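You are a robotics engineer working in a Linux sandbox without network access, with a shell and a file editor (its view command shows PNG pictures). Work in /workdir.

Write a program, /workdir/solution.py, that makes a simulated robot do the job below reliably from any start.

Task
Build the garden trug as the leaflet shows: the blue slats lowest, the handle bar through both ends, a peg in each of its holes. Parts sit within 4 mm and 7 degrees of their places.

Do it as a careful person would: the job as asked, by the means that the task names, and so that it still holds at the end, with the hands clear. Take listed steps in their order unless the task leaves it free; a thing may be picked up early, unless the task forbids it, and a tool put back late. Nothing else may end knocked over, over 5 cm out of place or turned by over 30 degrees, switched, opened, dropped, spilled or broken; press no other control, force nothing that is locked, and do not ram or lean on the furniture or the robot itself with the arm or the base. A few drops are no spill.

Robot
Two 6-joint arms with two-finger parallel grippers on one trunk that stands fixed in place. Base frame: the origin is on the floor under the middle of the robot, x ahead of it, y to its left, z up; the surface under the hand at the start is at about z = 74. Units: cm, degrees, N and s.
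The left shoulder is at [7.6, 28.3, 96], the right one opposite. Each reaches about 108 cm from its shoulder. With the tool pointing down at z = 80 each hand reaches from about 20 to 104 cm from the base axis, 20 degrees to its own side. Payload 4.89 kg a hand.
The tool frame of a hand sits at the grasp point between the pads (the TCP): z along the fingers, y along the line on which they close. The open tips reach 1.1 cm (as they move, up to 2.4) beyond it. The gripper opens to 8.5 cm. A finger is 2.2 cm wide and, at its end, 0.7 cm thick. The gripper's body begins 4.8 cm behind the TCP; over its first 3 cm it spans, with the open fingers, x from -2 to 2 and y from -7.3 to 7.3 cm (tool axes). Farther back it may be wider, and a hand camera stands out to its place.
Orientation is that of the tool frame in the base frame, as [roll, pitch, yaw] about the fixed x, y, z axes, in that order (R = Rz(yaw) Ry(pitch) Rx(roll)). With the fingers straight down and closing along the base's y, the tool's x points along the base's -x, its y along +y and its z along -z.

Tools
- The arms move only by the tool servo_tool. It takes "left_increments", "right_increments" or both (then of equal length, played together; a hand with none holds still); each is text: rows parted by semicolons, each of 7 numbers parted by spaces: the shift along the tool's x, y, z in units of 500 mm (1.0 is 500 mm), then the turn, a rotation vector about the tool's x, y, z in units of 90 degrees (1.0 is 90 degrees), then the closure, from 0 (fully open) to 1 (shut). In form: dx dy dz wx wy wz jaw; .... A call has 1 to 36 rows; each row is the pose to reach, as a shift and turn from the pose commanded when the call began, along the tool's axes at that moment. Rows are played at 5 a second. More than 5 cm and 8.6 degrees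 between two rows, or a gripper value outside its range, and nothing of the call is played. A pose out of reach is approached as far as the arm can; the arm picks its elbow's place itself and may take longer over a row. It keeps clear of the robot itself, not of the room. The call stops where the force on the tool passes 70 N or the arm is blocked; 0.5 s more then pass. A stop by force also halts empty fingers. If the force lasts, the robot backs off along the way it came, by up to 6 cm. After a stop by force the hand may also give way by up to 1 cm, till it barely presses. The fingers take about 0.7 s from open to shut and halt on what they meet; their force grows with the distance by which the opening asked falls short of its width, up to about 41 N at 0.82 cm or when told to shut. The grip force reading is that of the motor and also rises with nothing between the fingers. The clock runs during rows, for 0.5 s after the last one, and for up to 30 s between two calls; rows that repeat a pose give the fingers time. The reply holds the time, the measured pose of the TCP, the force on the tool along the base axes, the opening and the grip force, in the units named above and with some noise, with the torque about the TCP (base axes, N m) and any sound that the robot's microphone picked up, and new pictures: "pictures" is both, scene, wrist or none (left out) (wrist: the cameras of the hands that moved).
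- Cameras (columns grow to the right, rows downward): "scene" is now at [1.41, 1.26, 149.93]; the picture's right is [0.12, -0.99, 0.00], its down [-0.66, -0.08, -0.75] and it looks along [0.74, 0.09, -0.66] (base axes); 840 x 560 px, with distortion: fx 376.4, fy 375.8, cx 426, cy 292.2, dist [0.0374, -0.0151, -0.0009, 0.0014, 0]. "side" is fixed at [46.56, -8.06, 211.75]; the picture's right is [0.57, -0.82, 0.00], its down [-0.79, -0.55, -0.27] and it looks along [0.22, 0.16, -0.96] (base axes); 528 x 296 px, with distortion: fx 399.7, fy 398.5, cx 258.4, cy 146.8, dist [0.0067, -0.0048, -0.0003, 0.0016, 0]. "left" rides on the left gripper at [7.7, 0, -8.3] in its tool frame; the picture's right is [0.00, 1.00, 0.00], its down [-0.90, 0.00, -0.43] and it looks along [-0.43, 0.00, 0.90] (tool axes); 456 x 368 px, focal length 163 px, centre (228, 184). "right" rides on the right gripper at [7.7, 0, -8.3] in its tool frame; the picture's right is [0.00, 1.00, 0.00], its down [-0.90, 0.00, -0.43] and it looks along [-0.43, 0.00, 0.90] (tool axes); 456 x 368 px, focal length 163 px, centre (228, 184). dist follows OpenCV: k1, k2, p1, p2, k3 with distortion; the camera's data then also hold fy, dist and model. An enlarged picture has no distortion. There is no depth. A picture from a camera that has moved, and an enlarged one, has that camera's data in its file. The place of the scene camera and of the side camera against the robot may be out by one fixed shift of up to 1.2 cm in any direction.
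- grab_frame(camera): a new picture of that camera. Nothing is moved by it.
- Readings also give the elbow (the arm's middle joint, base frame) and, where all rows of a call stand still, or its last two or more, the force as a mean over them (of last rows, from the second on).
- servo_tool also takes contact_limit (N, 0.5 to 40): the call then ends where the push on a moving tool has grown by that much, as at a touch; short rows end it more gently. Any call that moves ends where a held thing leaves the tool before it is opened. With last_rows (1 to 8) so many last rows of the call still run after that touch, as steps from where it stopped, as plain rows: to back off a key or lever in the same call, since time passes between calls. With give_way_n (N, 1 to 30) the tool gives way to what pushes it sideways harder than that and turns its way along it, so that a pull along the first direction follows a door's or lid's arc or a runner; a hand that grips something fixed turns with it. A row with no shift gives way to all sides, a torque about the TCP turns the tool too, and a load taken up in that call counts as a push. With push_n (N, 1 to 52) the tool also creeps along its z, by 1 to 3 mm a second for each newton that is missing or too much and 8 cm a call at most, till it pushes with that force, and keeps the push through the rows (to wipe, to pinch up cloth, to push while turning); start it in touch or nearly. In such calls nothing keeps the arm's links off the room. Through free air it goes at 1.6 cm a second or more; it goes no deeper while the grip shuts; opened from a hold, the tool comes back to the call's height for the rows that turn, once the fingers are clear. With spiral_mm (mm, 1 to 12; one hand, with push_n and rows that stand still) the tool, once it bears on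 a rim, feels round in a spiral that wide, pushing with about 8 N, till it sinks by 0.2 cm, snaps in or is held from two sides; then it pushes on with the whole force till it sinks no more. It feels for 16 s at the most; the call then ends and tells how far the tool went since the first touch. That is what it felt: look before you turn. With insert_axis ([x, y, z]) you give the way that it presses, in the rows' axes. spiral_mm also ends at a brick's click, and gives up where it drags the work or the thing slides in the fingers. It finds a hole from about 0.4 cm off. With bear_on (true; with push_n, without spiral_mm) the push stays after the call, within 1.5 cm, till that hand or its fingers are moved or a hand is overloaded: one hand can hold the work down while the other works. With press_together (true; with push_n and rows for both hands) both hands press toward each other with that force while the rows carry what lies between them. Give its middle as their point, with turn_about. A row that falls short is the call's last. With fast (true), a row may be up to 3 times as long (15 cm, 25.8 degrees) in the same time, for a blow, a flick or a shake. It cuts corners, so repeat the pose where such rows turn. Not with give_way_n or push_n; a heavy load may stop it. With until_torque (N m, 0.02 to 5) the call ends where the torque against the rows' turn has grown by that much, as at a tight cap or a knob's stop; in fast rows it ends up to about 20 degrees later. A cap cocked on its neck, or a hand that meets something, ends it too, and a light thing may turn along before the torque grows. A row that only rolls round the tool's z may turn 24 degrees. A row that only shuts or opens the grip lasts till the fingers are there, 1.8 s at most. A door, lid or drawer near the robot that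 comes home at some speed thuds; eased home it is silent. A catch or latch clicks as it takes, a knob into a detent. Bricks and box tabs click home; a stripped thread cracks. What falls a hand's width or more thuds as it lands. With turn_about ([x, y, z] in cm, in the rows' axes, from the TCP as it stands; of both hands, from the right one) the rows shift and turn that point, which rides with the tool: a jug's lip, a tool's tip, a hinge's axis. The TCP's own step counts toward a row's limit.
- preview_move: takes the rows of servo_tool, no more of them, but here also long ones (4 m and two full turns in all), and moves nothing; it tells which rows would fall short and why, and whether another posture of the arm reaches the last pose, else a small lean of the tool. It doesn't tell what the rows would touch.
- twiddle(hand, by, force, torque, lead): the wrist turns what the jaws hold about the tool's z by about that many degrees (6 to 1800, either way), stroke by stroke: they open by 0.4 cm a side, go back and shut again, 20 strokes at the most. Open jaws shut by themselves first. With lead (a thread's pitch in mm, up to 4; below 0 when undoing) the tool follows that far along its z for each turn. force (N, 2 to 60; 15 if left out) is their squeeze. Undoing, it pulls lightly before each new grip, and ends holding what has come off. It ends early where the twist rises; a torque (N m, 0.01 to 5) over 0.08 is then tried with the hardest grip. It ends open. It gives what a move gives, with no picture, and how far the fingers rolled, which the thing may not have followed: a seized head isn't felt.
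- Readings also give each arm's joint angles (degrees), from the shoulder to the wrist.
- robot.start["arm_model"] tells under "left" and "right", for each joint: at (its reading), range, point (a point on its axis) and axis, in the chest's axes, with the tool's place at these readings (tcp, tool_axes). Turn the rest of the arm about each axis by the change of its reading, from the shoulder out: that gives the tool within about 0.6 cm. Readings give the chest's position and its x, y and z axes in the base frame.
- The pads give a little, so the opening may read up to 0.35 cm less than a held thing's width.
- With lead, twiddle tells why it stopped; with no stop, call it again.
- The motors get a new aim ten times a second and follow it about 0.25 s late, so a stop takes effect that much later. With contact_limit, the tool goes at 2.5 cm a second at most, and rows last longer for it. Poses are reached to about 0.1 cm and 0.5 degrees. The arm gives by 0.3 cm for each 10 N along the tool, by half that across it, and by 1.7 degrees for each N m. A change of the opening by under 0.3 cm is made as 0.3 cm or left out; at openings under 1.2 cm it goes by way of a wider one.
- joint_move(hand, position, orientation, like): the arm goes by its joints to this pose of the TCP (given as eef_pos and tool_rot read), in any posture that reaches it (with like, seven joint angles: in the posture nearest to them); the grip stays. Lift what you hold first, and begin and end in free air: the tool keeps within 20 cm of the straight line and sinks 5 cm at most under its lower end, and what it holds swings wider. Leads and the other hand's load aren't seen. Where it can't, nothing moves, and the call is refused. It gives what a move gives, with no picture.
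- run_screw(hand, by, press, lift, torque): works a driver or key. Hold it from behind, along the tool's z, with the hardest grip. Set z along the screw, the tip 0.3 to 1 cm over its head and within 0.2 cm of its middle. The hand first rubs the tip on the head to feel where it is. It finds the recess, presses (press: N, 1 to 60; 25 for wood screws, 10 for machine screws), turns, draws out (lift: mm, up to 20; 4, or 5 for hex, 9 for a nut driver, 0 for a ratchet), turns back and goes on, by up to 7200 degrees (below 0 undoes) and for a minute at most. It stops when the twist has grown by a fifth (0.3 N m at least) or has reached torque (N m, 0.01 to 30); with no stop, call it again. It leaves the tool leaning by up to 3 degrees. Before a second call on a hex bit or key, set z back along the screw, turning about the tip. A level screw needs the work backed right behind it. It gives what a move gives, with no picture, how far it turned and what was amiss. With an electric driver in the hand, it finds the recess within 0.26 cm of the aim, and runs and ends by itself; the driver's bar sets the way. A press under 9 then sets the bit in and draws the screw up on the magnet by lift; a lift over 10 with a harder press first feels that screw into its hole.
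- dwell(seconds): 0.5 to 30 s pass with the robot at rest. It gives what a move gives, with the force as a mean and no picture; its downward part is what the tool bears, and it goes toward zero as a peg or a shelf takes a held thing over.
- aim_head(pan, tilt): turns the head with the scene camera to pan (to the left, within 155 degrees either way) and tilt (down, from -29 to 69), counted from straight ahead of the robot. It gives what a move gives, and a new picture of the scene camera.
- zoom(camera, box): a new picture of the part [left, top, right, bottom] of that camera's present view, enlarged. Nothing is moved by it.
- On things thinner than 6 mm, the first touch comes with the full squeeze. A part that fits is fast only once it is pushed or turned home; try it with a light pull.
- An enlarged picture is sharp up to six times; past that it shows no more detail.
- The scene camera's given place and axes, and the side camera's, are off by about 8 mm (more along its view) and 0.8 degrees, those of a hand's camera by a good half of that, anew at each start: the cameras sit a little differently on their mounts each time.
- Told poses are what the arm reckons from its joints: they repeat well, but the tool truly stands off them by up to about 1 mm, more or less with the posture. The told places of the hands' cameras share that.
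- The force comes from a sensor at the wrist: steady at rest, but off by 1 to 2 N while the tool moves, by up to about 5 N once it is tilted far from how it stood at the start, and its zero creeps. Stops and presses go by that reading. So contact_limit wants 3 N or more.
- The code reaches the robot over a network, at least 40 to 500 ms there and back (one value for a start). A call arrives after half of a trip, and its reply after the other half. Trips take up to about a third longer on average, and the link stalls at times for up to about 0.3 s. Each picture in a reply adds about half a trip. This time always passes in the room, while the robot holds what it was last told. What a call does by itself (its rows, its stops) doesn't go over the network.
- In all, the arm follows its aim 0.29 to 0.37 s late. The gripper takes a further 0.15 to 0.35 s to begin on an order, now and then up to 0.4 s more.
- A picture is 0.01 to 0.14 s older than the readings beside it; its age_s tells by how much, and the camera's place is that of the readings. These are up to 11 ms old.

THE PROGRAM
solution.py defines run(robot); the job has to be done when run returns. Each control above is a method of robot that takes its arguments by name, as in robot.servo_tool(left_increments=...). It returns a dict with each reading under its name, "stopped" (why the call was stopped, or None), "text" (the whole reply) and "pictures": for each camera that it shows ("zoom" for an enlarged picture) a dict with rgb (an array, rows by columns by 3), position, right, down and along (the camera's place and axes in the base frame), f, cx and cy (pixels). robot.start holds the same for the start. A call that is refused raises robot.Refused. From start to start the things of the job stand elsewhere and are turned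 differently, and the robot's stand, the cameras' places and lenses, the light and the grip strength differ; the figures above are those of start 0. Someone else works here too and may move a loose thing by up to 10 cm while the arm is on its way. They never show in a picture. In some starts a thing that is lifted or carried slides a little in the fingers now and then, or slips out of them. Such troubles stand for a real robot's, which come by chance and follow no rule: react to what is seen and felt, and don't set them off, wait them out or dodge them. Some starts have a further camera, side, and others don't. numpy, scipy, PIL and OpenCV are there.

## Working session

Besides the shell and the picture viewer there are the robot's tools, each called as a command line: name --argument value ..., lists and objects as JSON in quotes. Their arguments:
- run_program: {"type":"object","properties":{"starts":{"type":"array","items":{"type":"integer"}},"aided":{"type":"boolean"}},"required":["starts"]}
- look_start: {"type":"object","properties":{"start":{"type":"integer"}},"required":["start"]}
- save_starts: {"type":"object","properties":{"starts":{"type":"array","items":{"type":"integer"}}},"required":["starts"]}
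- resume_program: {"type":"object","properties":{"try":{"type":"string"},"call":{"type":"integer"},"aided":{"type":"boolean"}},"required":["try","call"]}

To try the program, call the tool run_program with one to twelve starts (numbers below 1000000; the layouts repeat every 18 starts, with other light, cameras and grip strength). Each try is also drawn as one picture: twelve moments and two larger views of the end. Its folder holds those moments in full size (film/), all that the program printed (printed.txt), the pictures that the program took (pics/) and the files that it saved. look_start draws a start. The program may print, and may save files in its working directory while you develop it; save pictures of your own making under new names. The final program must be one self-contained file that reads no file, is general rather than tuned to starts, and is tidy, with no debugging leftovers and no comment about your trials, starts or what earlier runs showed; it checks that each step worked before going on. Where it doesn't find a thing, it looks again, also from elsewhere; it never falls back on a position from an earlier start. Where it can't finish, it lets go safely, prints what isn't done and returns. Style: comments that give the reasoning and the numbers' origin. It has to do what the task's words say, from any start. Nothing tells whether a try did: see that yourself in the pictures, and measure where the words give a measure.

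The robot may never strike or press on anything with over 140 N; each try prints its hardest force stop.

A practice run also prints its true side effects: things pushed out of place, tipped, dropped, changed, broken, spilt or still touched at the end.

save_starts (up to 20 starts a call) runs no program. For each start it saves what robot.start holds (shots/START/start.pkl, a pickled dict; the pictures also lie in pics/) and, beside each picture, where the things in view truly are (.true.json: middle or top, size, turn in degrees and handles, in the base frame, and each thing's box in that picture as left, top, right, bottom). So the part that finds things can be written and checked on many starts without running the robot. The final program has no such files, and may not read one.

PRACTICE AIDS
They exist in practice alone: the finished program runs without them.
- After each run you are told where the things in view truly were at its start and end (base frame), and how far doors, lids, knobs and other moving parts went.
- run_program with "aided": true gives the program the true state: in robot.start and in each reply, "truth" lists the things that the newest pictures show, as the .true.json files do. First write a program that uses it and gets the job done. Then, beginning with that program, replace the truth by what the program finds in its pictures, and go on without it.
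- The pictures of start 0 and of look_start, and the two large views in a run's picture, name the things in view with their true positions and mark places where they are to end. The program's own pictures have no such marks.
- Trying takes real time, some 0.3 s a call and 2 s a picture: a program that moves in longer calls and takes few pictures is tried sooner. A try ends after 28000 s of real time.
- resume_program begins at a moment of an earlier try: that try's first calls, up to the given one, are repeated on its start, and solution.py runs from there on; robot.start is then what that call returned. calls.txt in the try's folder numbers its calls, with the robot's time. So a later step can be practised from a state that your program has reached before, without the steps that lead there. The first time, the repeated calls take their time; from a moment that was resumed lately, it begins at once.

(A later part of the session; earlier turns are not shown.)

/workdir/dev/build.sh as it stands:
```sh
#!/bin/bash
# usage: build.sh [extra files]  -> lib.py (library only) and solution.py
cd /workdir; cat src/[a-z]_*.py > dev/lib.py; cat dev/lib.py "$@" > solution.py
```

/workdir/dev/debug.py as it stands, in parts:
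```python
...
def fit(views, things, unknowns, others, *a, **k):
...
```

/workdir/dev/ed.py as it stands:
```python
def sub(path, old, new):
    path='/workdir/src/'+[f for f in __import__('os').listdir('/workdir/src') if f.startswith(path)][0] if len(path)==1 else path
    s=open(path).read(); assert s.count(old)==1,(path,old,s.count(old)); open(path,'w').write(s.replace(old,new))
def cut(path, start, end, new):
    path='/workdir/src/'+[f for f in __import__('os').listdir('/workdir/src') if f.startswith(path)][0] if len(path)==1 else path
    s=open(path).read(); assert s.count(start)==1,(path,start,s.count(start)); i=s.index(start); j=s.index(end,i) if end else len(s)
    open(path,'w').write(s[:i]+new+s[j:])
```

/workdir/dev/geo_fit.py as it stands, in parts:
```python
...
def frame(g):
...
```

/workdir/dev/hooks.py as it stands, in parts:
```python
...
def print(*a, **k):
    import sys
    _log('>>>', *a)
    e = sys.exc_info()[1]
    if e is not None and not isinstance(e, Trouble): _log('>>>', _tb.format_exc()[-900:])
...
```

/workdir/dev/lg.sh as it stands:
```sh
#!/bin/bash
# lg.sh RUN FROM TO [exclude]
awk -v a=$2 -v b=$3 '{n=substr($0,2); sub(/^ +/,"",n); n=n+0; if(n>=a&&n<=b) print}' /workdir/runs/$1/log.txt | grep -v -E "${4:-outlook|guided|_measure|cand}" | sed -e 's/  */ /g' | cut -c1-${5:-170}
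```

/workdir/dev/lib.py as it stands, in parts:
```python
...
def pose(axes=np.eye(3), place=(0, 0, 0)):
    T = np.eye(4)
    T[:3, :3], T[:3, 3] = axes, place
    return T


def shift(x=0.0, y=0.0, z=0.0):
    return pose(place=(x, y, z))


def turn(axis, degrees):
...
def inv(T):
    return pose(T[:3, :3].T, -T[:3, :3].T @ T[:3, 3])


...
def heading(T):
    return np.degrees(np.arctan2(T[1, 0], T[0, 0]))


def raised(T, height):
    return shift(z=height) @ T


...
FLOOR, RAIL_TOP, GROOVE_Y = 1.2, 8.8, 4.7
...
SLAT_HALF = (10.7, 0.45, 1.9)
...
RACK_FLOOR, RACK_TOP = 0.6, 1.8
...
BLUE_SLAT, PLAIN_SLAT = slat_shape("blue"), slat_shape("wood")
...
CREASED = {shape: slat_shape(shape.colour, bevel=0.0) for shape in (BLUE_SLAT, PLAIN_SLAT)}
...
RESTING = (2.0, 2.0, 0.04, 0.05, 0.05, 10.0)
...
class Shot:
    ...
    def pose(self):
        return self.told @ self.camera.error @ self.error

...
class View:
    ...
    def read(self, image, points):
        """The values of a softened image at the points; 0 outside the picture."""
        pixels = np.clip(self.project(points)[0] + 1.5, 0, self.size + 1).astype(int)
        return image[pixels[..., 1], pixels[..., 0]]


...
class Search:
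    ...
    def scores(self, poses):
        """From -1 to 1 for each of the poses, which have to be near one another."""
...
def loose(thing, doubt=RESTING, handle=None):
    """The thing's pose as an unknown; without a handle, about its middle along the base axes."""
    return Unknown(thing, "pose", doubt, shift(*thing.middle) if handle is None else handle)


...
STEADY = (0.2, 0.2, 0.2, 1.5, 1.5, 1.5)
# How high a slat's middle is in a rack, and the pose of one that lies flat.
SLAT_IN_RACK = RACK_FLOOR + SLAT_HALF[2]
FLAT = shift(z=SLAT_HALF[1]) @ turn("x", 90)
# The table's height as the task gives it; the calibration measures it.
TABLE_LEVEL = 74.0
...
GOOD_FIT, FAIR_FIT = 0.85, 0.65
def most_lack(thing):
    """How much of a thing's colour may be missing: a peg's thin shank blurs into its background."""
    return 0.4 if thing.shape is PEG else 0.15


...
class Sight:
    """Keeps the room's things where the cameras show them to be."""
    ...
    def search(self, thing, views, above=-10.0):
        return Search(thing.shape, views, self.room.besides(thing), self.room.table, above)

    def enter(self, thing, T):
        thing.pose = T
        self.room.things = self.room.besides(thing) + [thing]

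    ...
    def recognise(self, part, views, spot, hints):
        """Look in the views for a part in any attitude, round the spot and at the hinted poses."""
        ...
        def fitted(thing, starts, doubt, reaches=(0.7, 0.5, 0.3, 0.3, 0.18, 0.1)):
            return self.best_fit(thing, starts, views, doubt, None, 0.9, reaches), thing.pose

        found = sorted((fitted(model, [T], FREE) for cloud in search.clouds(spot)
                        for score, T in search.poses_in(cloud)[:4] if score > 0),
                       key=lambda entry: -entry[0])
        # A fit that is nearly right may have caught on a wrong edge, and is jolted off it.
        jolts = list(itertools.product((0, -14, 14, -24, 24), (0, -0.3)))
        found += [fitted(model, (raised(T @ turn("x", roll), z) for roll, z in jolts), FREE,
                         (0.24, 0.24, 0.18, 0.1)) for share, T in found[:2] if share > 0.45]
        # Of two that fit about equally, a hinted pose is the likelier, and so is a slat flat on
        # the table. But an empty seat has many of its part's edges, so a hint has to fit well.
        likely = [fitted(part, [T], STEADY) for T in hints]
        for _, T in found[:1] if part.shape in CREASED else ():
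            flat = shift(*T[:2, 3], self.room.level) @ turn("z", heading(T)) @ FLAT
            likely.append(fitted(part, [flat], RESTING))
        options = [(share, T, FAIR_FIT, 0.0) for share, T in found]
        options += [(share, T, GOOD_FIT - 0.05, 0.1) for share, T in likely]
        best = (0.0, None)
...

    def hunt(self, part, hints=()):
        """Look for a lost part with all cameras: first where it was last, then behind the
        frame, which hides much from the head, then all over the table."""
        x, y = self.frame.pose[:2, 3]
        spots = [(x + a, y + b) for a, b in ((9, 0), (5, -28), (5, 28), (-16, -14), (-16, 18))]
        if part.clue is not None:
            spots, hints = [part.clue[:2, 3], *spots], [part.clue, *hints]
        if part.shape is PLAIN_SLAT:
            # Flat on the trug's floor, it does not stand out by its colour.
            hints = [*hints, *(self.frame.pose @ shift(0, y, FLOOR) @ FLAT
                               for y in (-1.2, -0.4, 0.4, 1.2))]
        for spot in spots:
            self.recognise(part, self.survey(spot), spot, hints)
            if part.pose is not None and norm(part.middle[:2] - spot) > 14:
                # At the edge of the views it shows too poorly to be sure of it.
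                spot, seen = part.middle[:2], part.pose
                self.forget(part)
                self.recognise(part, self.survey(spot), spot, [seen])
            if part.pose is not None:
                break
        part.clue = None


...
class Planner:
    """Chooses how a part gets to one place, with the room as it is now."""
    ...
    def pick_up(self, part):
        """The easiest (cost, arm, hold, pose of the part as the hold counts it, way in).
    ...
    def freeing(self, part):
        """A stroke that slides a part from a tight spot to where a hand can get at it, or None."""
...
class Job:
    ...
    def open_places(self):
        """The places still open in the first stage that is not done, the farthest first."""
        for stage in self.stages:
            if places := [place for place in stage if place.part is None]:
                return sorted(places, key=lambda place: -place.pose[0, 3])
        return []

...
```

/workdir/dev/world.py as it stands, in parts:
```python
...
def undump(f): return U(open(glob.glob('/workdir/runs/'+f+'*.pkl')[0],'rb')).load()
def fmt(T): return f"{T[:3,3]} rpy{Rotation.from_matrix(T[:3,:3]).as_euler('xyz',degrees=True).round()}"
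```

View /workdir/tmp/a.jpg

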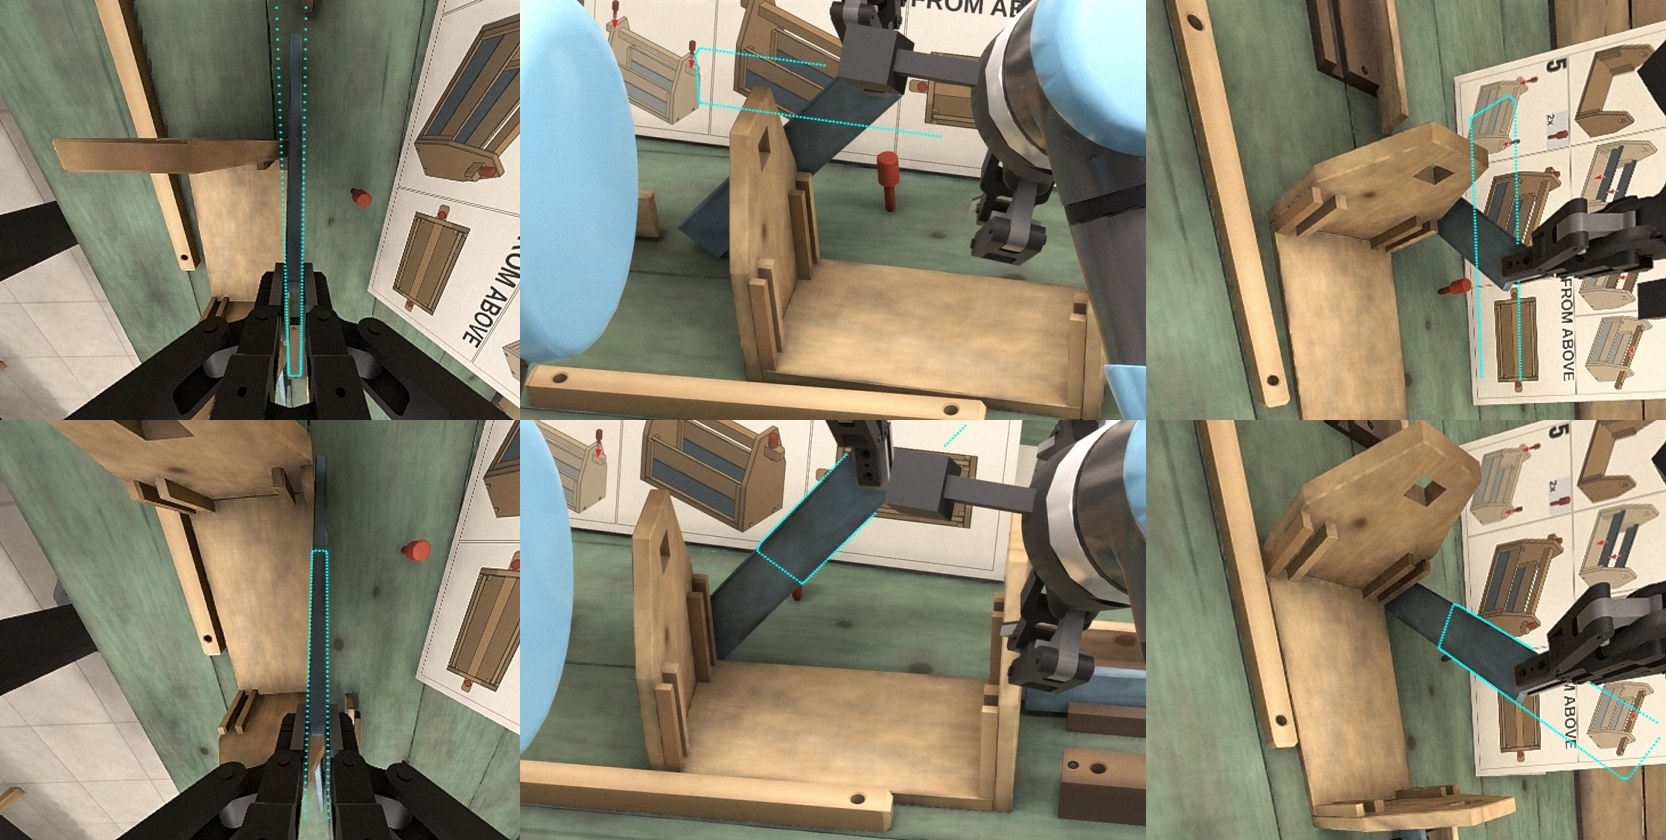

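```bash
cd /workdir && dev/lg.sh 032_start13 425 500 'cand|lack' 200 | head -50; echo; dev/lg.sh 032_start14 290 336 'cand|lack' 200 | head -40; echo;  dev/lg.sh 032_start30 270 303 'cand|lack' 200 | head -40; ls runs/032_start13/*.pkl runs/032_start14/*.pkl runs/032_start30/*.pkl | xargs -n1 basename | tr '\n' ' '
```

```text
[429 1094s] fit o078_confirm.jpg peg 1.00 d0.04 [ 99.35 -11.96 76.47] rpy[-0. -0. 15.8]
[429 1094s] fit o079_confirm.jpg peg 1.00 d0.04 [ 99.35 -11.96 76.47] rpy[-0. -0. 16.1]
[432 1101s] took right 1.55 [ 0.7 1. -3.1]
[434 1104s] meeting None cpu 0.0
[434 1104s] resting [62.8 1.04 79.91] rpy[180. 29.9 180. ] cpu 0.0
[434 1104s] route right [[76.0, -4.0, 87.0], [63.0, 1.0, 83.0]] cpu 0.4
[438 1118s] lose peg [63.95 0.97 76.63] rpy[-0. -0.1 0.1]
[444 1131s] outlook left [68.67 6.3 95.86] rpy[173.3 34.3 28.1] cpu 0.2
[447 1141s] outlook left [68.18 -0.32 96.59] rpy[ 168.1 13.4 -121.3] cpu 0.2
[450 1150s] outlook right [66.6 6.55 96.09] rpy[-164.4 8.9 -178.8] cpu 0.1
[452 1154s] outlook right [ 57.62 -16.01 97.28] rpy[ 149.1 41.3 -161.8] cpu 0.1
[454 1158s] fit o080_refine_leaflet.jpg sheet 1.00 d0.34 [100.18 26.04 74.08] rpy[ 0. -0. -94.9]
[454 1158s] fit o081_recognise.jpg peg 0.96 d0.01 [63.95 0.98 76.5 ] rpy[ 0.1 -0.6 0.1]
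[454 1158s] RECOGNISE peg [63.95 0.97] [63.95 0.98 76.5 ] rpy[ 0.1 -0.6 0.1] o082_recognise.jpg cpu 2.5
[454 1158s] plan peg [63.95 0.98 76.5 ] -> [87.3 29.92 89.53] 4.58 left fit [0.5 0. 3.1] rpy[180. 0. 180.] direct cpu 7.8
[454 1158s] plan peg [95.18 20.43 76.48] -> [87.3 29.92 89.53] inf cpu 0.9
[455 1175s] outlook right [ 82.52 11.44 113.98] rpy[148.7 -16.7 124.9] cpu 0.4
[460 1182s] fit o083_confirm.jpg peg 0.99 d0.09 [63.87 1.02 76.5 ] rpy[ 0.4 -0.5 -29.2]
[460 1182s] fit o084_confirm.jpg peg 0.99 d0.09 [63.87 1.02 76.5 ] rpy[ 0.4 -0.5 -29.1]
[463 1189s] took left 1.55 [0.5 0.5 0.1]
[464 1192s] route left [[61.0, 3.0, 85.0], [66.0, 20.0, 85.0], [83.0, 31.0, 98.0], [87.0, 30.0, 98.0]] cpu 0.6
[469 1204s] fit o085_measure.jpg peg 0.99 d0.10 | frame 0.97 d0.10 | bar 0.98 d0.09 
[469 1204s] measured [-0.07 -0.14 5.46] F [-0.7 0.7 -0.1] w 1.55
[470 1207s] guided [ 0.01 -0.11 -0.04 -0.05 -0.26 -0.17] [ 0. 0.4 -0.1]
[471 1209s] guided [-0.01 0.06 -0.04 -0.05 -0.26 -0.17] [-0.2 1.1 -0.1]
[474 1209s] best_fit find_in_hand peg 0.8 [87.1 29.94 92.99] rpy[-0.5 0.5 87. ] o086_find_in_hand.jpg cpu 1.1
[474 1209s] fit o087_measure.jpg peg 0.97 d0.07 | frame 0.97 d0.05 | bar 0.98 d0.04 
[474 1209s] measured [0.02 0.04 3.35] F [-0.2 1.1 -0.1] w 1.55
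[475 1212s] guided [ 0.04 0.04 -0.05 0.15 -0.11 0.29] [ 0.2 0.9 -0.2]
[476 1214s] guided [ 0.06 -0. -0.07 0.15 -0.11 0.29] [0.2 0.6 0.1]
[479 1214s] fit o088_measure.jpg peg 0.97 d0.07 | frame 0.97 d0.01 | bar 0.98 d0.01 
[479 1214s] measured [ 0.05 -0.01 2.24] F [0.2 0.6 0.1] w 1.55
[481 1218s] guided [-0.03 -0.02 -0.04 0.06 -0.07 -0.16] [0.1 0.9 0.2]
[481 1218s] guided [-0.04 -0.02 -0.04 0.06 -0.07 -0.16] [0.1 0.9 0.2]
[482 1220s] guided [-0.05 -0. 0.01 0.06 -0.07 -0.16] [ 0.1 0.8 -0.2]
[483 1222s] guided [ 0.05 0.03 0.05 0.06 -0.07 -0.16] [0.1 1.2 0.3]
[488 1226s] fit o089_confirm.jpg peg 0.98 d0.07 [87.19 29.99 89.65] rpy[-0.4 0. 87.1]
[488 1226s] fit o090_confirm.jpg peg 0.98 d0.07 [87.19 29.99 89.65] rpy[-0.4 0. 87.1]
[488 1226s] SEATED peg [0.03 0.02 0.06 0.24 0.09 0. ]
[493 1236s] plan peg [95.18 20.43 76.48] -> [86.02 4.08 89.55] inf cpu 0.8
[493 1236s] PUSH peg [95.18 20.43 76.48] rpy[ 0. -0. -1.1] None cpu 13.1
[493 1236s] lose peg [95.18 20.43 76.48] rpy[ 0. -0. -1.1]
[493 1236s] >>> Trouble: no hand can get at the peg.
[498 1258s] outlook left [94.85 21.01 96.96] rpy[-179.9 17.9 120.3] cpu 0.3
[500 1265s] outlook left [91.87 20.69 96.69] rpy[-170.8 15.4 -88.7] cpu 0.4

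[290 707s] took left 0.88 [-0.3 -0.4 0.1]
[291 709s] route left [[79.0, 48.0, 83.0], [78.0, 47.0, 83.0], [81.0, 23.0, 98.0], [87.0, 22.0, 98.0], [91.0, 21.0, 94.0], [91.0, 21.0, 93.0]] cpu 1.9
[292 717s] >>> forced drop plain slat [89.6 21.4 93.5] 28/30
[294 721s] lose plain slat [89.64 21.45 93.47] rpy[-0.2 -0.1 78.7]
[295 723s] >>> Trouble: the plain slat slipped out of the left hand.
[302 738s] outlook left [92.35 27.06 96.07] rpy[-164.7 8.8 -178.7] cpu 0.2
[304 741s] outlook left [91.49 18.7 96.79] rpy[ 170.7 15.4 -151.2] cpu 0.2
[307 752s] outlook right [82.64 20.01 95.74] rpy[-172.9 34.5 -147.7] cpu 0.4
[309 760s] outlook right [71.85 21.59 97.49] rpy[145.5 -5.9 61.8] cpu 0.3
[311 765s] fit o055_refine_leaflet.jpg sheet 1.00 d0.30 [103.68 21.12 74.04] rpy[ -0. -0.1 -87.2]
[311 765s] fit o056_recognise.jpg plain slat 0.88 d0.06 [87.26 21.69 75.72] rpy[92.4 -0.7 79.3]
[311 765s] RECOGNISE plain slat [89.64 21.45] [87.26 21.69 75.72] rpy[92.4 -0.7 79.3] o057_recognise.jpg cpu 3.0
[311 765s] plan plain slat [87.26 21.69 75.72] -> [91.05 21.15 80.87] inf cpu 0.3
[311 765s] plan plain slat [86.36 22.12 75.72] -> [91.05 21.15 80.87] 26.64 left pass [-0. -1.89 0. ] rpy[ 90. 0. 180.] INDIRECT cpu 0.4
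[311 765s] PUSH plain slat [87.26 21.69 75.72] rpy[92.4 -0.7 79.3] ('left', '[87.26 21.69 79.22] rpy[180. 0. 180.]', array([86.36, 22.12, 79.22])) cpu 0.5
[316 776s] fit o058_confirm.jpg plain slat 0.91 d0.11 [87.32 21.74 75.69] rpy[92.4 -0.7 79.1]
[316 776s] fit o059_confirm.jpg plain slat 0.90 d0.11 [87.32 21.74 75.69] rpy[92.4 -0.7 79.1]
[318 783s] pressed [86.47 22.04 78.5 ] rpy[180. 0.3 180. ] [ 1.8 -2.9 5.5] "time: 783.4\nleft_eef_pos: [86.47, 22.04, 78.5]\nleft_tool_rot: [180.0, 0.3, -180.0]\nleft_wrist_force: [1.8, -2.9, 5.5]\nle
[319 786s] lose plain slat [86.42 22.18 75.69] rpy[92.4 -0.7 79.1]
[325 798s] outlook left [87.59 22.8 96.89] rpy[-176.7 17.8 90.7] cpu 0.1
[327 803s] outlook left [89.18 16.54 96.02] rpy[164.4 8.7 179. ] cpu 0.2
[330 813s] outlook right [ 78.42 13.33 101.35] rpy[163. -6.3 90.9] cpu 0.3
[332 817s] outlook right [84.01 3.96 96.97] rpy[-146.7 -11.3 26.9] cpu 0.3
[334 824s] fit o060_refine_leaflet.jpg sheet 0.99 d0.05 [103.65 21.15 74.04] rpy[ -0.1 -0.1 -87.2]
[334 824s] fit o061_recognise.jpg plain slat 0.91 d0.13 [86.63 22. 75.44] rpy[84.4 -0.2 76.4]
[334 824s] RECOGNISE plain slat [86.42 22.18] [86.63 22. 75.44] rpy[84.4 -0.2 76.4] o062_recognise.jpg cpu 11.1
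[334 824s] plan plain slat [86.63 22. 75.44] -> [91.05 21.17 80.87] inf cpu 0.3
[334 824s] PUSH plain slat [86.63 22. 75.44] rpy[84.4 -0.2 76.4] None cpu 0.0
[334 824s] lose plain slat [86.63 22. 75.44] rpy[84.4 -0.2 76.4]
[334 824s] >>> Trouble: no hand can get at the plain slat.

[270 716s] plan peg [82.58 12.08 76.49] -> [74.15 32.91 89.57] 6.01 left fit [-1.11 0. 3.31] rpy[180. 15. 180.] direct cpu 3.3
[271 727s] outlook right [ 81.59 1.99 112.25] rpy[157.9 -46.2 129.5] cpu 0.4
[277 739s] fit o060_confirm.jpg peg 0.97 d0.05 [82.58 12.12 76.5 ] rpy[ 0. 0. -150.1]
[277 739s] fit o061_confirm.jpg peg 0.97 d0.05 [82.58 12.12 76.5 ] rpy[ 0. 0. -150.1]
[280 749s] took left 1.6 [0.6 0.3 0.5]
[281 752s] route left [[84.0, 13.0, 89.0], [79.0, 24.0, 98.0], [74.0, 34.0, 103.0], [74.0, 34.0, 98.0]] cpu 2.0
[282 757s] >>> forced drop peg [76.6 25.8 96.2] 12/25
[283 759s] TEXT heard: thud
[284 762s] lose peg [76.62 25.84 96.18] rpy[ 0. 0.8 -142.2]
[285 764s] >>> Trouble: the peg slipped out of the left hand.
[292 783s] outlook left [83.59 43.01 96.76] rpy[-142.8 35.9 132.4] cpu 0.4
[294 788s] outlook left [76.32 26.35 97.01] rpy[179.8 18. 120. ] cpu 0.4
[297 799s] outlook right [80.65 8.84 97.77] rpy[168.2 49. -95.5] cpu 0.4
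[299 806s] outlook right [ 73.58 19.77 102.98] rpy[166.3 11.4 148.8] cpu 0.4
[301 812s] fit o062_refine_leaflet.jpg sheet 0.97 d0.05 [88.54 8.94 74. ] rpy[ -0. -0. -98.8]
[301 812s] fit o063_recognise.jpg peg 0.90 d0.01 [76.71 25.72 77.65] rpy[0.2 1. 4.4]
[301 812s] RECOGNISE peg [76.62 25.84] [76.71 25.72 77.65] rpy[0.2 1. 4.4] o064_recognise.jpg cpu 2.7
[301 812s] plan peg [76.71 25.72 77.65] -> [74.11 32.9 89.56] inf cpu 2.2
[301 812s] PUSH peg [76.71 25.72 77.65] rpy[0.2 1. 4.4] None cpu 19.5
[301 812s] lose peg [76.71 25.72 77.65] rpy[0.2 1. 4.4]
[301 812s] >>> Trouble: no hand can get at the peg.
d0109_rec.pkl d0140_pick.pkl d0140_rec.pkl d0171_rec.pkl d0295_rec.pkl d0307_rec.pkl d0329_route.pkl d0383_rec.pkl d0424_pick.pkl d0454_pick.pkl d0454_rec.pkl d0493_pick.pkl d0507_pick.pkl d0507_rec.pkl d0521_pick.pkl d0521_rec.pkl d0535_pick.pkl d0535_rec.pkl d0064_rec.pkl d0076_pick.pkl d0076_rec.pkl d0109_pick.pkl d0140_rec.pkl d0170_rec.pkl d0191_rec.pkl d0235_rec.pkl d0311_pick.pkl d0311_rec.pkl d0334_pick.pkl d0334_rec.pkl d0348_pick.pkl d0348_rec.pkl d0069_route.pkl d0132_route.pkl d0190_rec.pkl d0301_pick.pkl d0301_rec.pkl d0315_pick.pkl d0315_rec.pkl d0329_pick.pkl d0329_rec.pkl d0343_pick.pkl d0343_rec.pkl d0357_pick.pkl d0357_rec.pkl 
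```

```bash
cd /workdir && cat src/b_body.py
```

```text
# --------------------------------------------------------------------------------------------
# The robot's body
# --------------------------------------------------------------------------------------------

FULL_OPENING, FINGER_HALF = 8.5, 1.1
# Under this opening the fingers are empty: the thinnest hold, a peg's shank, reads 0.45 at least.
EMPTY = 0.3
# The hand camera's told place in the tool frame: tilted by 25.5 degrees toward the fingers.
MOUNT = shift(7.69, 0, -8.365) @ turn("y", -25.5) @ turn("z", 90)
# Fingers down, camera toward the robot.
DOWN = turn("y", 180)


def fingertip(opening):
    """How far the tips reach beyond the TCP: 1.1 open and 2.4 shut, on the links' arc."""
    return 2.4 - 1.3 * (opening / FULL_OPENING) ** 2


class Gripper:
    """Boxes round the gripper at one opening, from the task's figures and from pictures."""
    made = {}

    @classmethod
    def at(cls, opening):
        opening = round(opening * 4) / 4
        if opening not in cls.made:
            cls.made[opening] = cls(opening)
        return cls.made[opening]

    def __init__(self, opening):
        tip, pad = fingertip(opening), opening / 2
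        pieces = []
        for side in (-1, 1):
            def slab(half_width, inner, outer, z):
                return box((-half_width, half_width), (side * inner, side * outer), (z,))
            pieces.append(np.vstack([slab(1.1, pad, pad + 0.75, tip),
                                     slab(1.1, pad, pad + 1.4, tip - 1.8),
                                     slab(1.1, pad, pad + 1.6, tip - 3.8)]))
            pieces.append(np.vstack([slab(1.4, pad + 0.3, pad + 2.0, tip - 3.8),
                                     slab(1.9, pad + 0.3, pad + 3.2, tip - 5.2),
                                     slab(2.0, 0.0, max(6.5, pad + 3.1), -6.5),
                                     slab(2.0, 0.0, 7.0, -10.0)]))
        pieces.append(np.vstack([box((-2, 2), (-3, 3), (-5.5,)), ring(3.9, -8.5, count=8),
                                 ring(4.2, -15.0, count=8)]))
        pieces.append(box((-6.2, -3.0), (-1.8, 1.8), (-14.5, -8.5)))
        self.shape = Shape(pieces, step=0.7)
        housing = put(MOUNT, box((-1.5, 1.5), (-1.5, 1.5), (-2.9, 0.1)))
        bracket = np.vstack([put(MOUNT, box((-0.8, 0.8), (0,), (-2.4, -1.0))),
                             box((3.0,), (-0.8, 0.8), (-14.0, -12.0))])
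        self.camera = Shape([housing, bracket], step=0.7)

    def solids(self, T):
        return [Thing("gripper", self.shape, T), Thing("camera", self.camera, T)]


class Linkage:
    """Where an arm's joints are for a pose of its tool, in the posture that it starts in."""

    def __init__(self, start, hand):
        model = start["arm_model"][hand]
        chest = pose(np.array(start["chest axes"]).T, start["chest position"])
        joints = put(chest, model["point"])
        sideways = chest[:3, :3] @ model["axis"][1]
        self.base = joints[0]
        self.offsets = (joints - self.base) @ sideways
        flat = joints - self.offsets[:, None] * sideways
        self.upper, self.fore = norm(flat[3] - flat[1]), norm(flat[4] - flat[3])
        tcp, along = put(chest, model["tcp"]), chest[:3, :3] @ model["tool_axes"][2]
        self.tool = (tcp - joints[5]) @ along
        self.wrist = norm(tcp - self.tool * along - joints[5])

    def solve(self, T):
        """(spare reach, last joint's angle, links as capsules), or None out of reach."""
        along = T[:3, 2]
        hub = T[:3, 3] - self.tool * along
        dx, dy = (hub - self.base)[:2]
        if np.hypot(dx, dy) < 25:
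            return None
        pan = np.arctan2(dy, dx) - np.arcsin(self.offsets[5] / np.hypot(dx, dy))
        out = np.array([np.cos(pan), np.sin(pan), 0])
        sideways = np.array([-out[1], out[0], 0])
        forward = np.array([along[2] * -out[0], along[2] * -out[1], along @ out])
        # A tool within 17 degrees of the sideways axis locks the wrist.
        if norm(forward) < 0.3:
            return None
        forward = unit(forward)
        knuckle = hub - self.wrist * forward
        span = knuckle - self.offsets[5] * sideways - self.base
        length = norm(span)
        spare = self.upper + self.fore - length
        if spare <= 0 or length < 25:
            return None
        share = (self.upper ** 2 - self.fore ** 2 + length ** 2) / (2 * length)
        rise = (span @ out * UP - span[2] * out) / length
        elbow = self.base + share * span / length + np.sqrt(self.upper ** 2 - share ** 2) * rise
        end = self.base + span
        inward = np.sign(self.offsets[5]) * sideways
        links = [(self.base + 13.8 * inward, elbow + 13.8 * inward, 6.5),
                 (elbow - 2 * inward, elbow + 15 * inward, 6.5), (elbow, end, 5.0),
                 (end - 2 * inward, knuckle, 4.6), (knuckle - 3 * forward, hub, 4.6),
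                 (hub - 3 * along, hub + 10 * along, 4.4)]
        roll = np.degrees(np.arctan2(T[:3, 1] @ forward, -T[:3, 0] @ forward))
        return spare, roll, links

    def spare(self, T):
        """By how much the arm could reach farther; negative if it cannot take that pose."""
        solution = self.solve(T)
        # The last joint ends at 175 degrees.
        return solution[0] if solution and abs(solution[1]) < 165 else -1.0

    def twisting(self, T):
        """How far the last joint is from the middle of its range: about 1 at its end."""
        return abs(self.solve(T)[1]) / 150

    def glide(self, A, B, length, angle):
        """Poses after A up to B, no farther apart than length and angle. Place, lean and spin
        change evenly; the spin goes the way round that does not cross the last joint's end."""
        ends = []
        for T in (A, B):
            lean = between(np.eye(4), swing(-UP, T[:3, 2]))[3:]
            spin = heading(twist(np.r_[0, 0, 0, -lean]) @ T @ DOWN)
            # The spin is roughly the arm's own heading less the last joint's angle.
            pan = np.degrees(np.arctan2(*(T[:3, 3] - self.base)[1::-1]))
            rough = pan - (self.solve(T) or (0, 0))[1]
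            ends.append(np.r_[T[:3, 3], lean, rough + (spin - rough + 180) % 360 - 180])
        change = ends[1] - ends[0]
        count = int(max(norm(change[:3]) / length, np.hypot(*change[3:5]) / angle,
                        1.3 * norm(change[3:]) / angle)) + 1
        stages = [ends[0] + change * k / count for k in range(1, count + 1)]
        return [twist(stage[:6]) @ turn("z", stage[6]) @ DOWN for stage in stages]


class Stance:
    """An arm with its tool at one pose: solids for hand and load, and balls along its links."""

    def __init__(self, linkage, T, opening, load=None, grip=None):
        self.hand, solution = Gripper.at(opening).solids(T), linkage.solve(T)
        self.load = [Thing("load", load.shape, T @ grip)] if load else []
        self.links = solution[2] if solution else []
        self.balls = np.vstack([np.zeros((0, 4))] + [
            np.linspace((*a, radius), (*b, radius), int(norm(b - a) / 3) + 2)
            for a, b, radius in self.links])

    def links_gap(self, thing, most):
        near = self.balls[norm(self.balls[:, :3] - thing.middle) < thing.shape.radius + 7 + most]
        return (thing.distance(near[:, :3]) - near[:, 3]).min(initial=most)

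    def gap(self, other, most):
        """The distance to the other arm, if less than most."""
        spans = norm(self.balls[:, None, :3] - other.balls[:, :3])
        most = (spans - self.balls[:, 3:] - other.balls[:, 3]).min(initial=most)
        for a, b in ((self, other), (other, self)):
            for solid in a.hand + a.load:
                most = b.links_gap(solid, most)
        for a, b in itertools.product(self.hand + self.load, other.hand + other.load):
            most = a.gap(b, most)
        return most
```

```bash
cd /workdir && cat > dev/slips.py <<'E'
import glob,re
for f in sorted(glob.glob('/workdir/runs/0*/log.txt')):
    L=open(f).read().split('\n')
    for i,l in enumerate(L):
        if 'slipped out' in l and not any('forced' in m for m in L[max(0,i-4):i]):
            took=[m for m in L[:i] if ' took ' in m]; route=[m for m in L[max(0,i-12):i] if ' route ' in m]
            lose=[m for m in L[max(0,i-3):i] if ' lose ' in m]; rec=[m for m in L[i:i+150] if 'RECOGNISE' in m and 'rpy' in m]
            plan=[m for m in L[:i] if ' plan ' in m]
            t=lambda m:int(re.search(r'(\d+)s\]',m)[1])
            g=lambda m,k:re.findall(r'\[[-\d. ]+\]',m[12:])[k]
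            try: print(f.split('/')[3],l[13:].split('the ')[1].split(' slip')[0],'dt',t(lose[0])-t(took[-1]),'at',g(lose[0],0),'->',rec and g(rec[0],1),rec and g(rec[0],2),'target',g(plan[-1],1), 'measured' if any('measured' in m for m in L[L.index(took[-1]):i]) else '')
            except Exception as e: pass
E
python3 dev/slips.py | tail -70
```

```text
010_start18 blue slat dt 9 at [67.67 -5.52 81.71] -> [67.86 -5.69 78.94] [ -0.6  17.1 179.8] target [76.01 17.27 77.08] measured
010_start18 peg dt 2 at [90.6   7.9  81.06] -> [90.55  7.94 76.59] [ 1.4 -1.  -4.2] target [80.26  4.18 89.59] measured
010_start5 blue slat dt 3 at [74.6  42.48 81.4 ] -> [74.58 42.44 76.59] [-179.8   -0.   -90. ] target [83.33 16.25 77.16] measured
010_start5 peg dt 7 at [64.32 -0.66 85.17] -> [66.13  1.39 76.63] [-176.    40.2  178.4] target [79.47  3.04 89.65] measured
011_start4 blue slat dt 8 at [66.17  2.47 94.11] -> [62.49  3.66 76.02] [ 90.7  -8.3 158.1] target [68.37 17.69 77.12] measured
011_start4 bar dt 6 at [56.62  8.82 83.78] -> [56.1   5.78 75.  ] [   0.3   -0.  -112.7] target [73.15 17.56 89.02] measured
011_start9 blue slat dt 2 at [89.67 -7.54 80.83] -> [89.71 -7.9  76.53] [-180.    -0.1  -89.9] target [86.41 16.91 77.16] measured
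011_start9 bar dt 6 at [72.71 32.93 80.04] -> [72.29 30.95 74.97] [ -0.2   0.  -88.8] target [91.12 17.56 89.09] measured
012_start10 blue slat dt 2 at [ 79.59 -17.47  80.99] -> [ 79.63 -17.46  76.39] [-179.9   -0.    89.9] target [77.39  8.82 77.05] measured
012_start10 peg dt 5 at [ 63.88 -14.28  81.38] -> [ 64.92 -17.87  74.72] [90.3  9.2 17.7] target [83.24 -3.56 89.61] measured
012_start15 peg dt 9 at [72.79 20.75 95.32] -> [70.16 17.97 74.77] [-90.2 -20.8  14.6] target [79.43 23.95 89.45] measured
012_start4 blue slat dt 7 at [74.63 -7.59 95.81] -> [73.5  -7.67 76.26] [  90.    -0.2 -111.7] target [68.12 17.63 77.13] measured
012_start4 plain slat dt 3 at [79.37 47.46 81.39] -> [79.38 47.46 76.52] [-0.9  0.1 89.8] target [77.56 17.35 80.93] measured
012_start4 bar dt 5 at [56.65  4.71 82.1 ] -> [56.69  0.23 75.01] [   0.4   -0.  -112.3] target [72.89 17.55 89.01] measured
012_start4 bar dt 6 at [56.68  9.55 83.47] -> [56.8   7.35 75.  ] [   0.2   -0.1 -112.4] target [72.88 17.55 89.  ] measured
012_start8 bar dt 3 at [59.32 34.86 79.9 ] -> [59.45 35.24 74.94] [-180.    -0.  -100.9] target [75.88 13.67 89.  ] measured
012_start8 bar dt 6 at [65.31 36.85 84.68] -> [61.44 35.76 74.98] [  -0.8    0.  -102. ] target [75.89 13.66 88.99] measured
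015_start24 bar dt 2 at [66.31 24.88 79.28] -> [66.34 24.88 75.07] [  -0.1   -0.2 -102.4] target [79.17 22.04 88.99] measured
015_start24 bar dt 8 at [75.94 51.56 88.95] -> [75.04 51.53 75.01] [  1.1  -0.1 -89.7] target [79.16 22.02 88.99] measured
015_start24 bar dt 5 at [78.76 50.17 88.78] -> [75.34 51.51 75.  ] [89.7  0.2 91.2] target [79.17 22.04 88.98] measured
015_start35 peg dt 7 at [69.4  16.06 87.28] -> [68.32 14.86 74.92] [-91.8  43.3 -44.9] target [79.74 22.27 89.58] measured
016_start55 bar dt 5 at [70.89 10.43 79.89] -> [69.2  13.45 74.99] [  0.2  -0.  -87.3] target [86.15 20.72 89.01] measured
016_start55 bar dt 3 at [69.27 13.5  80.  ] -> [69.16 13.4  75.02] [  0.2  -0.  -87.3] target [86.13 20.73 89.  ] measured
016_start55 peg dt 12 at [73.47 22.22 86.32] -> [74.47 24.38 74.89] [-92.1  39.8 -32.8] target [90.95 32.81 89.61] measured
016_start55 peg dt 6 at [61.96  8.59 81.43] -> [61.15  4.84 76.51] [  0.1  -0.4 -14.1] target [90.94 32.81 89.6 ] measured
016_start61 plain slat dt 2 at [79.4  37.44 81.38] -> [79.42 37.5  76.54] [-1.4  0.  90.1] target [78.66 12.31 80.91] measured
016_start68 plain slat dt 2 at [89.39 -7.49 81.57] -> [89.56 -8.22 76.54] [-179.1   -0.   -90.1] target [81.76 22.91 80.94] measured
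016_start68 bar dt 7 at [65.31 14.96 82.  ] -> [67.96 19.43 75.  ] [  91.    -0.1 -103.6] target [86.41 22.04 89.06] measured
016_start84 blue slat dt 2 at [74.56 -7.62 80.92] -> [74.56 -7.91 76.52] [179.5   0.2  90.6] target [67.71 17.33 77.08] measured
016_start84 plain slat dt 9 at [60.97  6.55 85.95] -> [58.47  2.76 75.9 ] [179.5  -0.   90.3] target [67.74 17.34 80.88] measured
016_start84 peg dt 7 at [62.48  4.67 92.19] -> [61.81  5.31 76.51] [ 0.4  0.4 -3.5] target [72.63  4.45 89.56] measured
017_start75 blue slat dt 8 at [73.99  1.68 90.31] -> [73.9   0.78 75.88] [ -0.4  -0.2 104.2] target [77.23  4.47 77.05] measured
017_start75 peg dt 7 at [69.03  1.47 85.19] -> [69.12 -0.38 74.88] [-91.7 -38.1  25.1] target [78.41 18.16 89.59] measured
018_start0 peg dt 4 at [88.02  6.45 87.85] -> [ 97.02 -16.64  74.86] [-16.9 -85.8  31.7] target [80.21  4.06 89.66] measured
019_start2 blue slat dt 22 at [67.79 21.61 82.81] -> [67.72 21.63 77.63] [ 0.1 -3.  88. ] target [67.76 21.65 77.09] measured
019_start2 bar dt 1 at [ 49.86 -28.83  79.63] -> [ 50.28 -28.89  74.88] [-179.1    0.1 -125.1] target [72.47 21.41 88.99] measured
019_start4 peg dt 5 at [79.06 -2.88 84.92] -> [87.73 -3.51 74.87] [ 88.5  45.2 -14.8] target [73.68 30.37 89.44] measured
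019_start8 blue slat dt 7 at [68.72 17.04 91.05] -> [70.31 20.95 75.92] [-179.6   -0.    77.9] target [80.37 12.29 77.1 ] measured
020_start5 blue slat dt 3 at [74.59 42.5  81.45] -> [75.05 42.3  76.55] [-18.2  -0.  -90.1] target [83.36 16.25 77.13] measured
021_start15 blue slat dt 34 at [84.14 10.92 81.59] -> [84.22 10.91 77.1 ] [ 0.2  0.1 90.2] target [84.19 10.87 77.08] measured
021_start15 plain slat dt 3 at [ 89.42 -17.5   81.49] -> [ 89.32 -17.54  76.5 ] [  0.6   0.1 -90.1] target [74.83 10.96 80.89] measured
021_start24 blue slat dt 2 at [79.57 -7.52 81.06] -> [79.41 -7.5  76.66] [ -6.5  -0.2 -90.1] target [83.83 22.05 77.13] measured
022_start26 plain slat dt 2 at [79.32 42.43 81.51] -> [79.49 42.47 76.51] [178.4   0.1  90.5] target [80.32 12.23 80.95] measured
030_start116 blue slat dt 16 at [54.14  9.43 87.82] -> [75.97 13.2  75.51] [  78.2   -3.4 -117. ] target [73.37 12.35 77.12] measured
031_start118 blue slat dt 2 at [ 79.55 -17.6   81.34] -> [ 79.67 -17.56  76.53] [-0.8  0.  90.1] target [86.66  9.71 77.09] measured
032_start29 blue slat dt 2 at [69.62 -6.24 80.5 ] -> [69.93 -6.4  76.1 ] [  87.2    8.6 -103.4] target [80.61 22.16 77.09] measured
032_start30 bar dt 6 at [60.46 22.74 83.87] -> [61.69 21.11 74.99] [  0.7   0.1 -96.5] target [74.11 19.97 88.99] measured
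```

```bash
cd /workdir/dev && grep -h " plan .* inf " ../runs/0[12]*/log.txt | wc -l; grep -l " plan .* inf " ../runs/0[123]*/log.txt | tr '\n' ' '; cat > e29.py <<'E'
from ed import *
# ---- sight: flat guesses stay flat
cut('f','''        # Of two that fit about equally, a hinted pose''','''    def hunt(''','''        # Of two that fit about equally, a hinted pose is the likelier, and so is a slat that lies
        # flat. But an empty seat has many of its part's edges, so a hint has to fit well.
        likely = [fitted(part, [T], STEADY) for T in hints]
        likely += [fitted(part, [T], RESTING) for T in self.flat_poses(part, found)]
        options = [(share, T, FAIR_FIT, 0.0) for share, T in found]
        options += [(share, T, GOOD_FIT - 0.05, 0.1) for share, T in likely]
        best = (0.0, None, 0.0)
        for share, part.pose, least, bonus in options:
            # A part rests on something, and does not pass through anything.
            gap = min(part.gap(thing, 1.0) for thing in (self.room.table, *self.room.things))
            if gap > -0.5 and share > (least if gap < 0.3 else GOOD_FIT):
                lack, score = search.lack(part.pose), search.scores(part.pose[None])[0]
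                merit = share - lack + score / 2 + bonus
                if lack < most_lack(part) and merit > best[0]:
                    best = (merit, part.pose, bonus)
        _, part.pose, bonus = best
        if part.pose is not None:
            self.enter(part, part.pose)
            if not bonus:
                fit(views, [part], [loose(part, STEADY)], self.room.things, (0.18, 0.1))

    def flat_poses(self, part, found):
        """Where a slat may lie flat: under the best of the fits found, or on the trug's floor,
        where a plain one does not stand out by its colour."""
        if part.shape not in CREASED:
            return []
        places = [shift(*T[:2, 3], self.room.level) @ turn("z", heading(T)) for _, T in found[:1]]
        places += [raised(T, FLOOR) for T in places]
        if part.shape is PLAIN_SLAT:
            places += [self.frame.pose @ shift(0, y, FLOOR) for y in (-1.2, -0.4, 0.4, 1.2)]
        return [T @ shift(z=SLAT_HALF[1]) @ turn("x", 90) for T in places]

''')
cut('f','''        if part.shape is PLAIN_SLAT:
            # Flat on the trug's floor''','''        for spot in spots:''','')
sub('f','''# How high a slat's middle is in a rack, and the pose of one that lies flat.
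SLAT_IN_RACK = RACK_FLOOR + SLAT_HALF[2]
FLAT = shift(z=SLAT_HALF[1]) @ turn("x", 90)
''','''SLAT_IN_RACK = RACK_FLOOR + SLAT_HALF[2]
''')
E
python3 e29.py; ./build.sh dev/debug.py dev/hooks.py; cat > t_rec.py <<'E'
from world import *
np.set_printoptions(precision=2,suppress=True,linewidth=180)
b0=Sight.best_fit
def bf(self,thing,*a,**k):
    r=b0(self,thing,*a,**k)
    if '-v' in sys.argv: print('     ',thing.shape in CREASED,round(r,2),fmt(thing.pose))
    return r
Sight.best_fit=bf
for f in [a for a in sys.argv[1:] if a!='-v']:
    d=undump(f);job=d['job'];views=d['views'];s=job.sight;part=d['part'];job.room.snags=[]
    hints=[T for T in d['hints'] if not (abs(T[2,1])>0.9999 and abs(T[2,3]-job.room.level-1.65)<0.1)]
    s.recognise(part,views,d['spot'],hints)
    if part.pose is None: print(f,'none');continue
    print(f,fmt(part.pose),'local',fmt(inv(s.frame.pose)@part.pose))
    pl=Planner(job.room,job.open_places()[0]);r=pl.pick_up(part);print('  pick',round(r[0],1),len(r)>2 and (r[1].name,r[2].use,r[2].opening,fmt(r[2].tool)))
    if r[0]==np.inf: st=pl.freeing(part);print('  free',st and (st[0].name,fmt(st[1]),(st[2]-st[1])[:3,3]))
E
python3 t_rec.py -v 032_start14/d0311_rec 032_start14/d0334_rec;  python3 t_rec.py 032_start14/d0348_rec; cat t_flat.py | head -20
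```

```text
79
../runs/010_start18/log.txt ../runs/010_start5/log.txt ../runs/011_start9/log.txt ../runs/012_start15/log.txt ../runs/015_start34/log.txt ../runs/018_start11/log.txt ../runs/019_start4/log.txt ../runs/020_start11/log.txt ../runs/021_start13/log.txt ../runs/028_start118/log.txt ../runs/031_start118/log.txt ../runs/032_start13/log.txt ../runs/032_start14/log.txt ../runs/032_start30/log.txt ../runs/032_start40/log.txt       True 0.42 [89.46 21.37 93.52] rpy[ 1. -0. 78.]
      True 0.67 [91.09 21.01 80.68] rpy[ 1.  0. 78.]
      True 0.66 [81.81 23.1  80.92] rpy[ 1.  1. 79.]
      True 0.58 [87.59 21.62 75.85] rpy[90.  0. 79.]
      True 0.84 [87.35 21.82 75.62] rpy[90.  0. 79.]
      True 0.38 [85.79 22.13 75.62] rpy[90.  0. 80.]
      True 0.41 [85.52 22.17 75.65] rpy[90.  0. 78.]
032_start14/d0311_rec [87.35 21.82 75.62] rpy[90.  0. 79.] local [-0.07 -0.93  1.66] rpy[90. -0.  0.]
  pick inf False
  free ('left', '[87.35 21.82 79.12] rpy[180.   0. 180.]', array([-0.98,  0.19,  0.  ]))
      False 0.53 [72.98 12.8  89.13] rpy[46.  7. 98.]
      False 0.55 [72.84 17.41 88.99] rpy[ 47.  10. 101.]
      False 0.34 [71.81 18.49 89.39] rpy[ 17.   8. 100.]
      False 0.42 [71.82 18.53 89.52] rpy[ 6.  9. 99.]
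      False 0.41 [61.83 36.67 80.78] rpy[ 50.   1. -92.]
      False 0.44 [61.83 36.39 80.79] rpy[ 32.   1. -92.]
      False 0.45 [61.48 37.29 80.35] rpy[ 72.  -4. -86.]
      False 0.49 [61.64 37.13 79.26] rpy[149.   4. -95.]
      False 0.37 [82.64  6.52 98.38] rpy[123.  34. 155.]
      False 0.31 [71.05 12.41 87.35] rpy[ 69.  37. 147.]
      False 0.33 [70.95 12.42 87.35] rpy[ 66.  38. 148.]
      False 0.41 [82.17  6.38 97.57] rpy[ 73.  39. 153.]
      False 0.32 [65.16 28.75 82.38] rpy[ 48.  31. 131.]
      False 0.34 [64.87 28.01 82.15] rpy[ 50.  34. 137.]
      False 0.33 [64.9  28.07 82.18] rpy[ 49.  33. 135.]
      False 0.31 [68.55 24.67 85.43] rpy[ 53.  30. 134.]
      False 0.44 [74.4  14.85 90.41] rpy[ 55.  21. 116.]
      False 0.49 [73.11 16.8  89.16] rpy[ 51.  22. 116.]
      False 0.55 [72.75 17.44 88.86] rpy[ 48.  10. 101.]
      False 0.54 [72.98 12.82 89.12] rpy[45.  7. 98.]
      True 0.86 [86.63 21.98 75.52] rpy[90. -1. 76.]
      True 0.62 [90.95 21.29 80.8 ] rpy[-3. -1. 79.]
      True 0.63 [81.77 22.99 80.93] rpy[-0.  1. 78.]
      True 0.35 [72.92 17.2  74.37] rpy[90. -0. 99.]
      True 0.29 [72.8  17.23 75.65] rpy[ 90.  -0. 102.]
      True 0.42 [87.46 21.72 75.7 ] rpy[90.  0. 81.]
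      True 0.82 [86.65 22.01 75.57] rpy[90.  0. 76.]
      True 0.74 [86.53 22.   75.63] rpy[90.  0. 77.]
      True 0.38 [85.16 22.3  75.65] rpy[90.  0. 78.]
032_start14/d0334_rec [86.63 21.98 75.52] rpy[90. -1. 76.] local [-0.07 -0.2   1.56] rpy[90. -1. -2.]
  pick 27.2 ('left', 'pass', 4.5, '[-0.   -1.89  0.  ] rpy[ 90.   0. 180.]')
032_start14/d0348_rec [86.65 22.03 75.44] rpy[84. -0. 76.] local [ 0.   -0.22  1.48] rpy[84. -0. -2.]
  pick inf False
  free None
from world import *
bf=Sight.best_fit;L=[]
def g(s,thing,starts,views,doubt,*a,**k):
    r=bf(s,thing,starts,views,doubt,*a,**k);L.append((r,doubt is STEADY,thing.pose));return r
Sight.best_fit=g
for run in sys.argv[1:]:
  for f in sorted(glob.glob(f'/workdir/runs/{run}*_rec.pkl' if '/' in run else f'/workdir/runs/{run}/d*_rec.pkl')):
    try: d=U(open(f,'rb')).load()
    except Exception as e: print(f,e);continue
    job,views,part=d['job'],d['views'],d['part']
    if part.shape is not PLAIN_SLAT: continue
    flat = shift(z=FLOOR + SLAT_HALF[1]) @ turn("x", 90)
    hints=[*d['hints'],*(job.frame.pose @ shift(y=y) @ flat for y in (-1.2, -0.4, 0.4, 1.2))]
    L.clear();t0=time.process_time();job.sight.recognise(part,views,d['spot'],hints)
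    print(f[14:-8],np.array(d['spot'])[:2]-job.frame.pose[:2,3],part.pose is not None and fmt(inv(job.frame.pose)@part.pose),'free %.2f'%max([r for r,h,_ in L if not h]+[0]),'hints',[(round(float(r),2),round(float((inv(job.frame.pose)@T)[1,3]),1)) for r,h,T in L if h][-4:],'%.0fs'%(time.process_time()-t0),flush=True)
```

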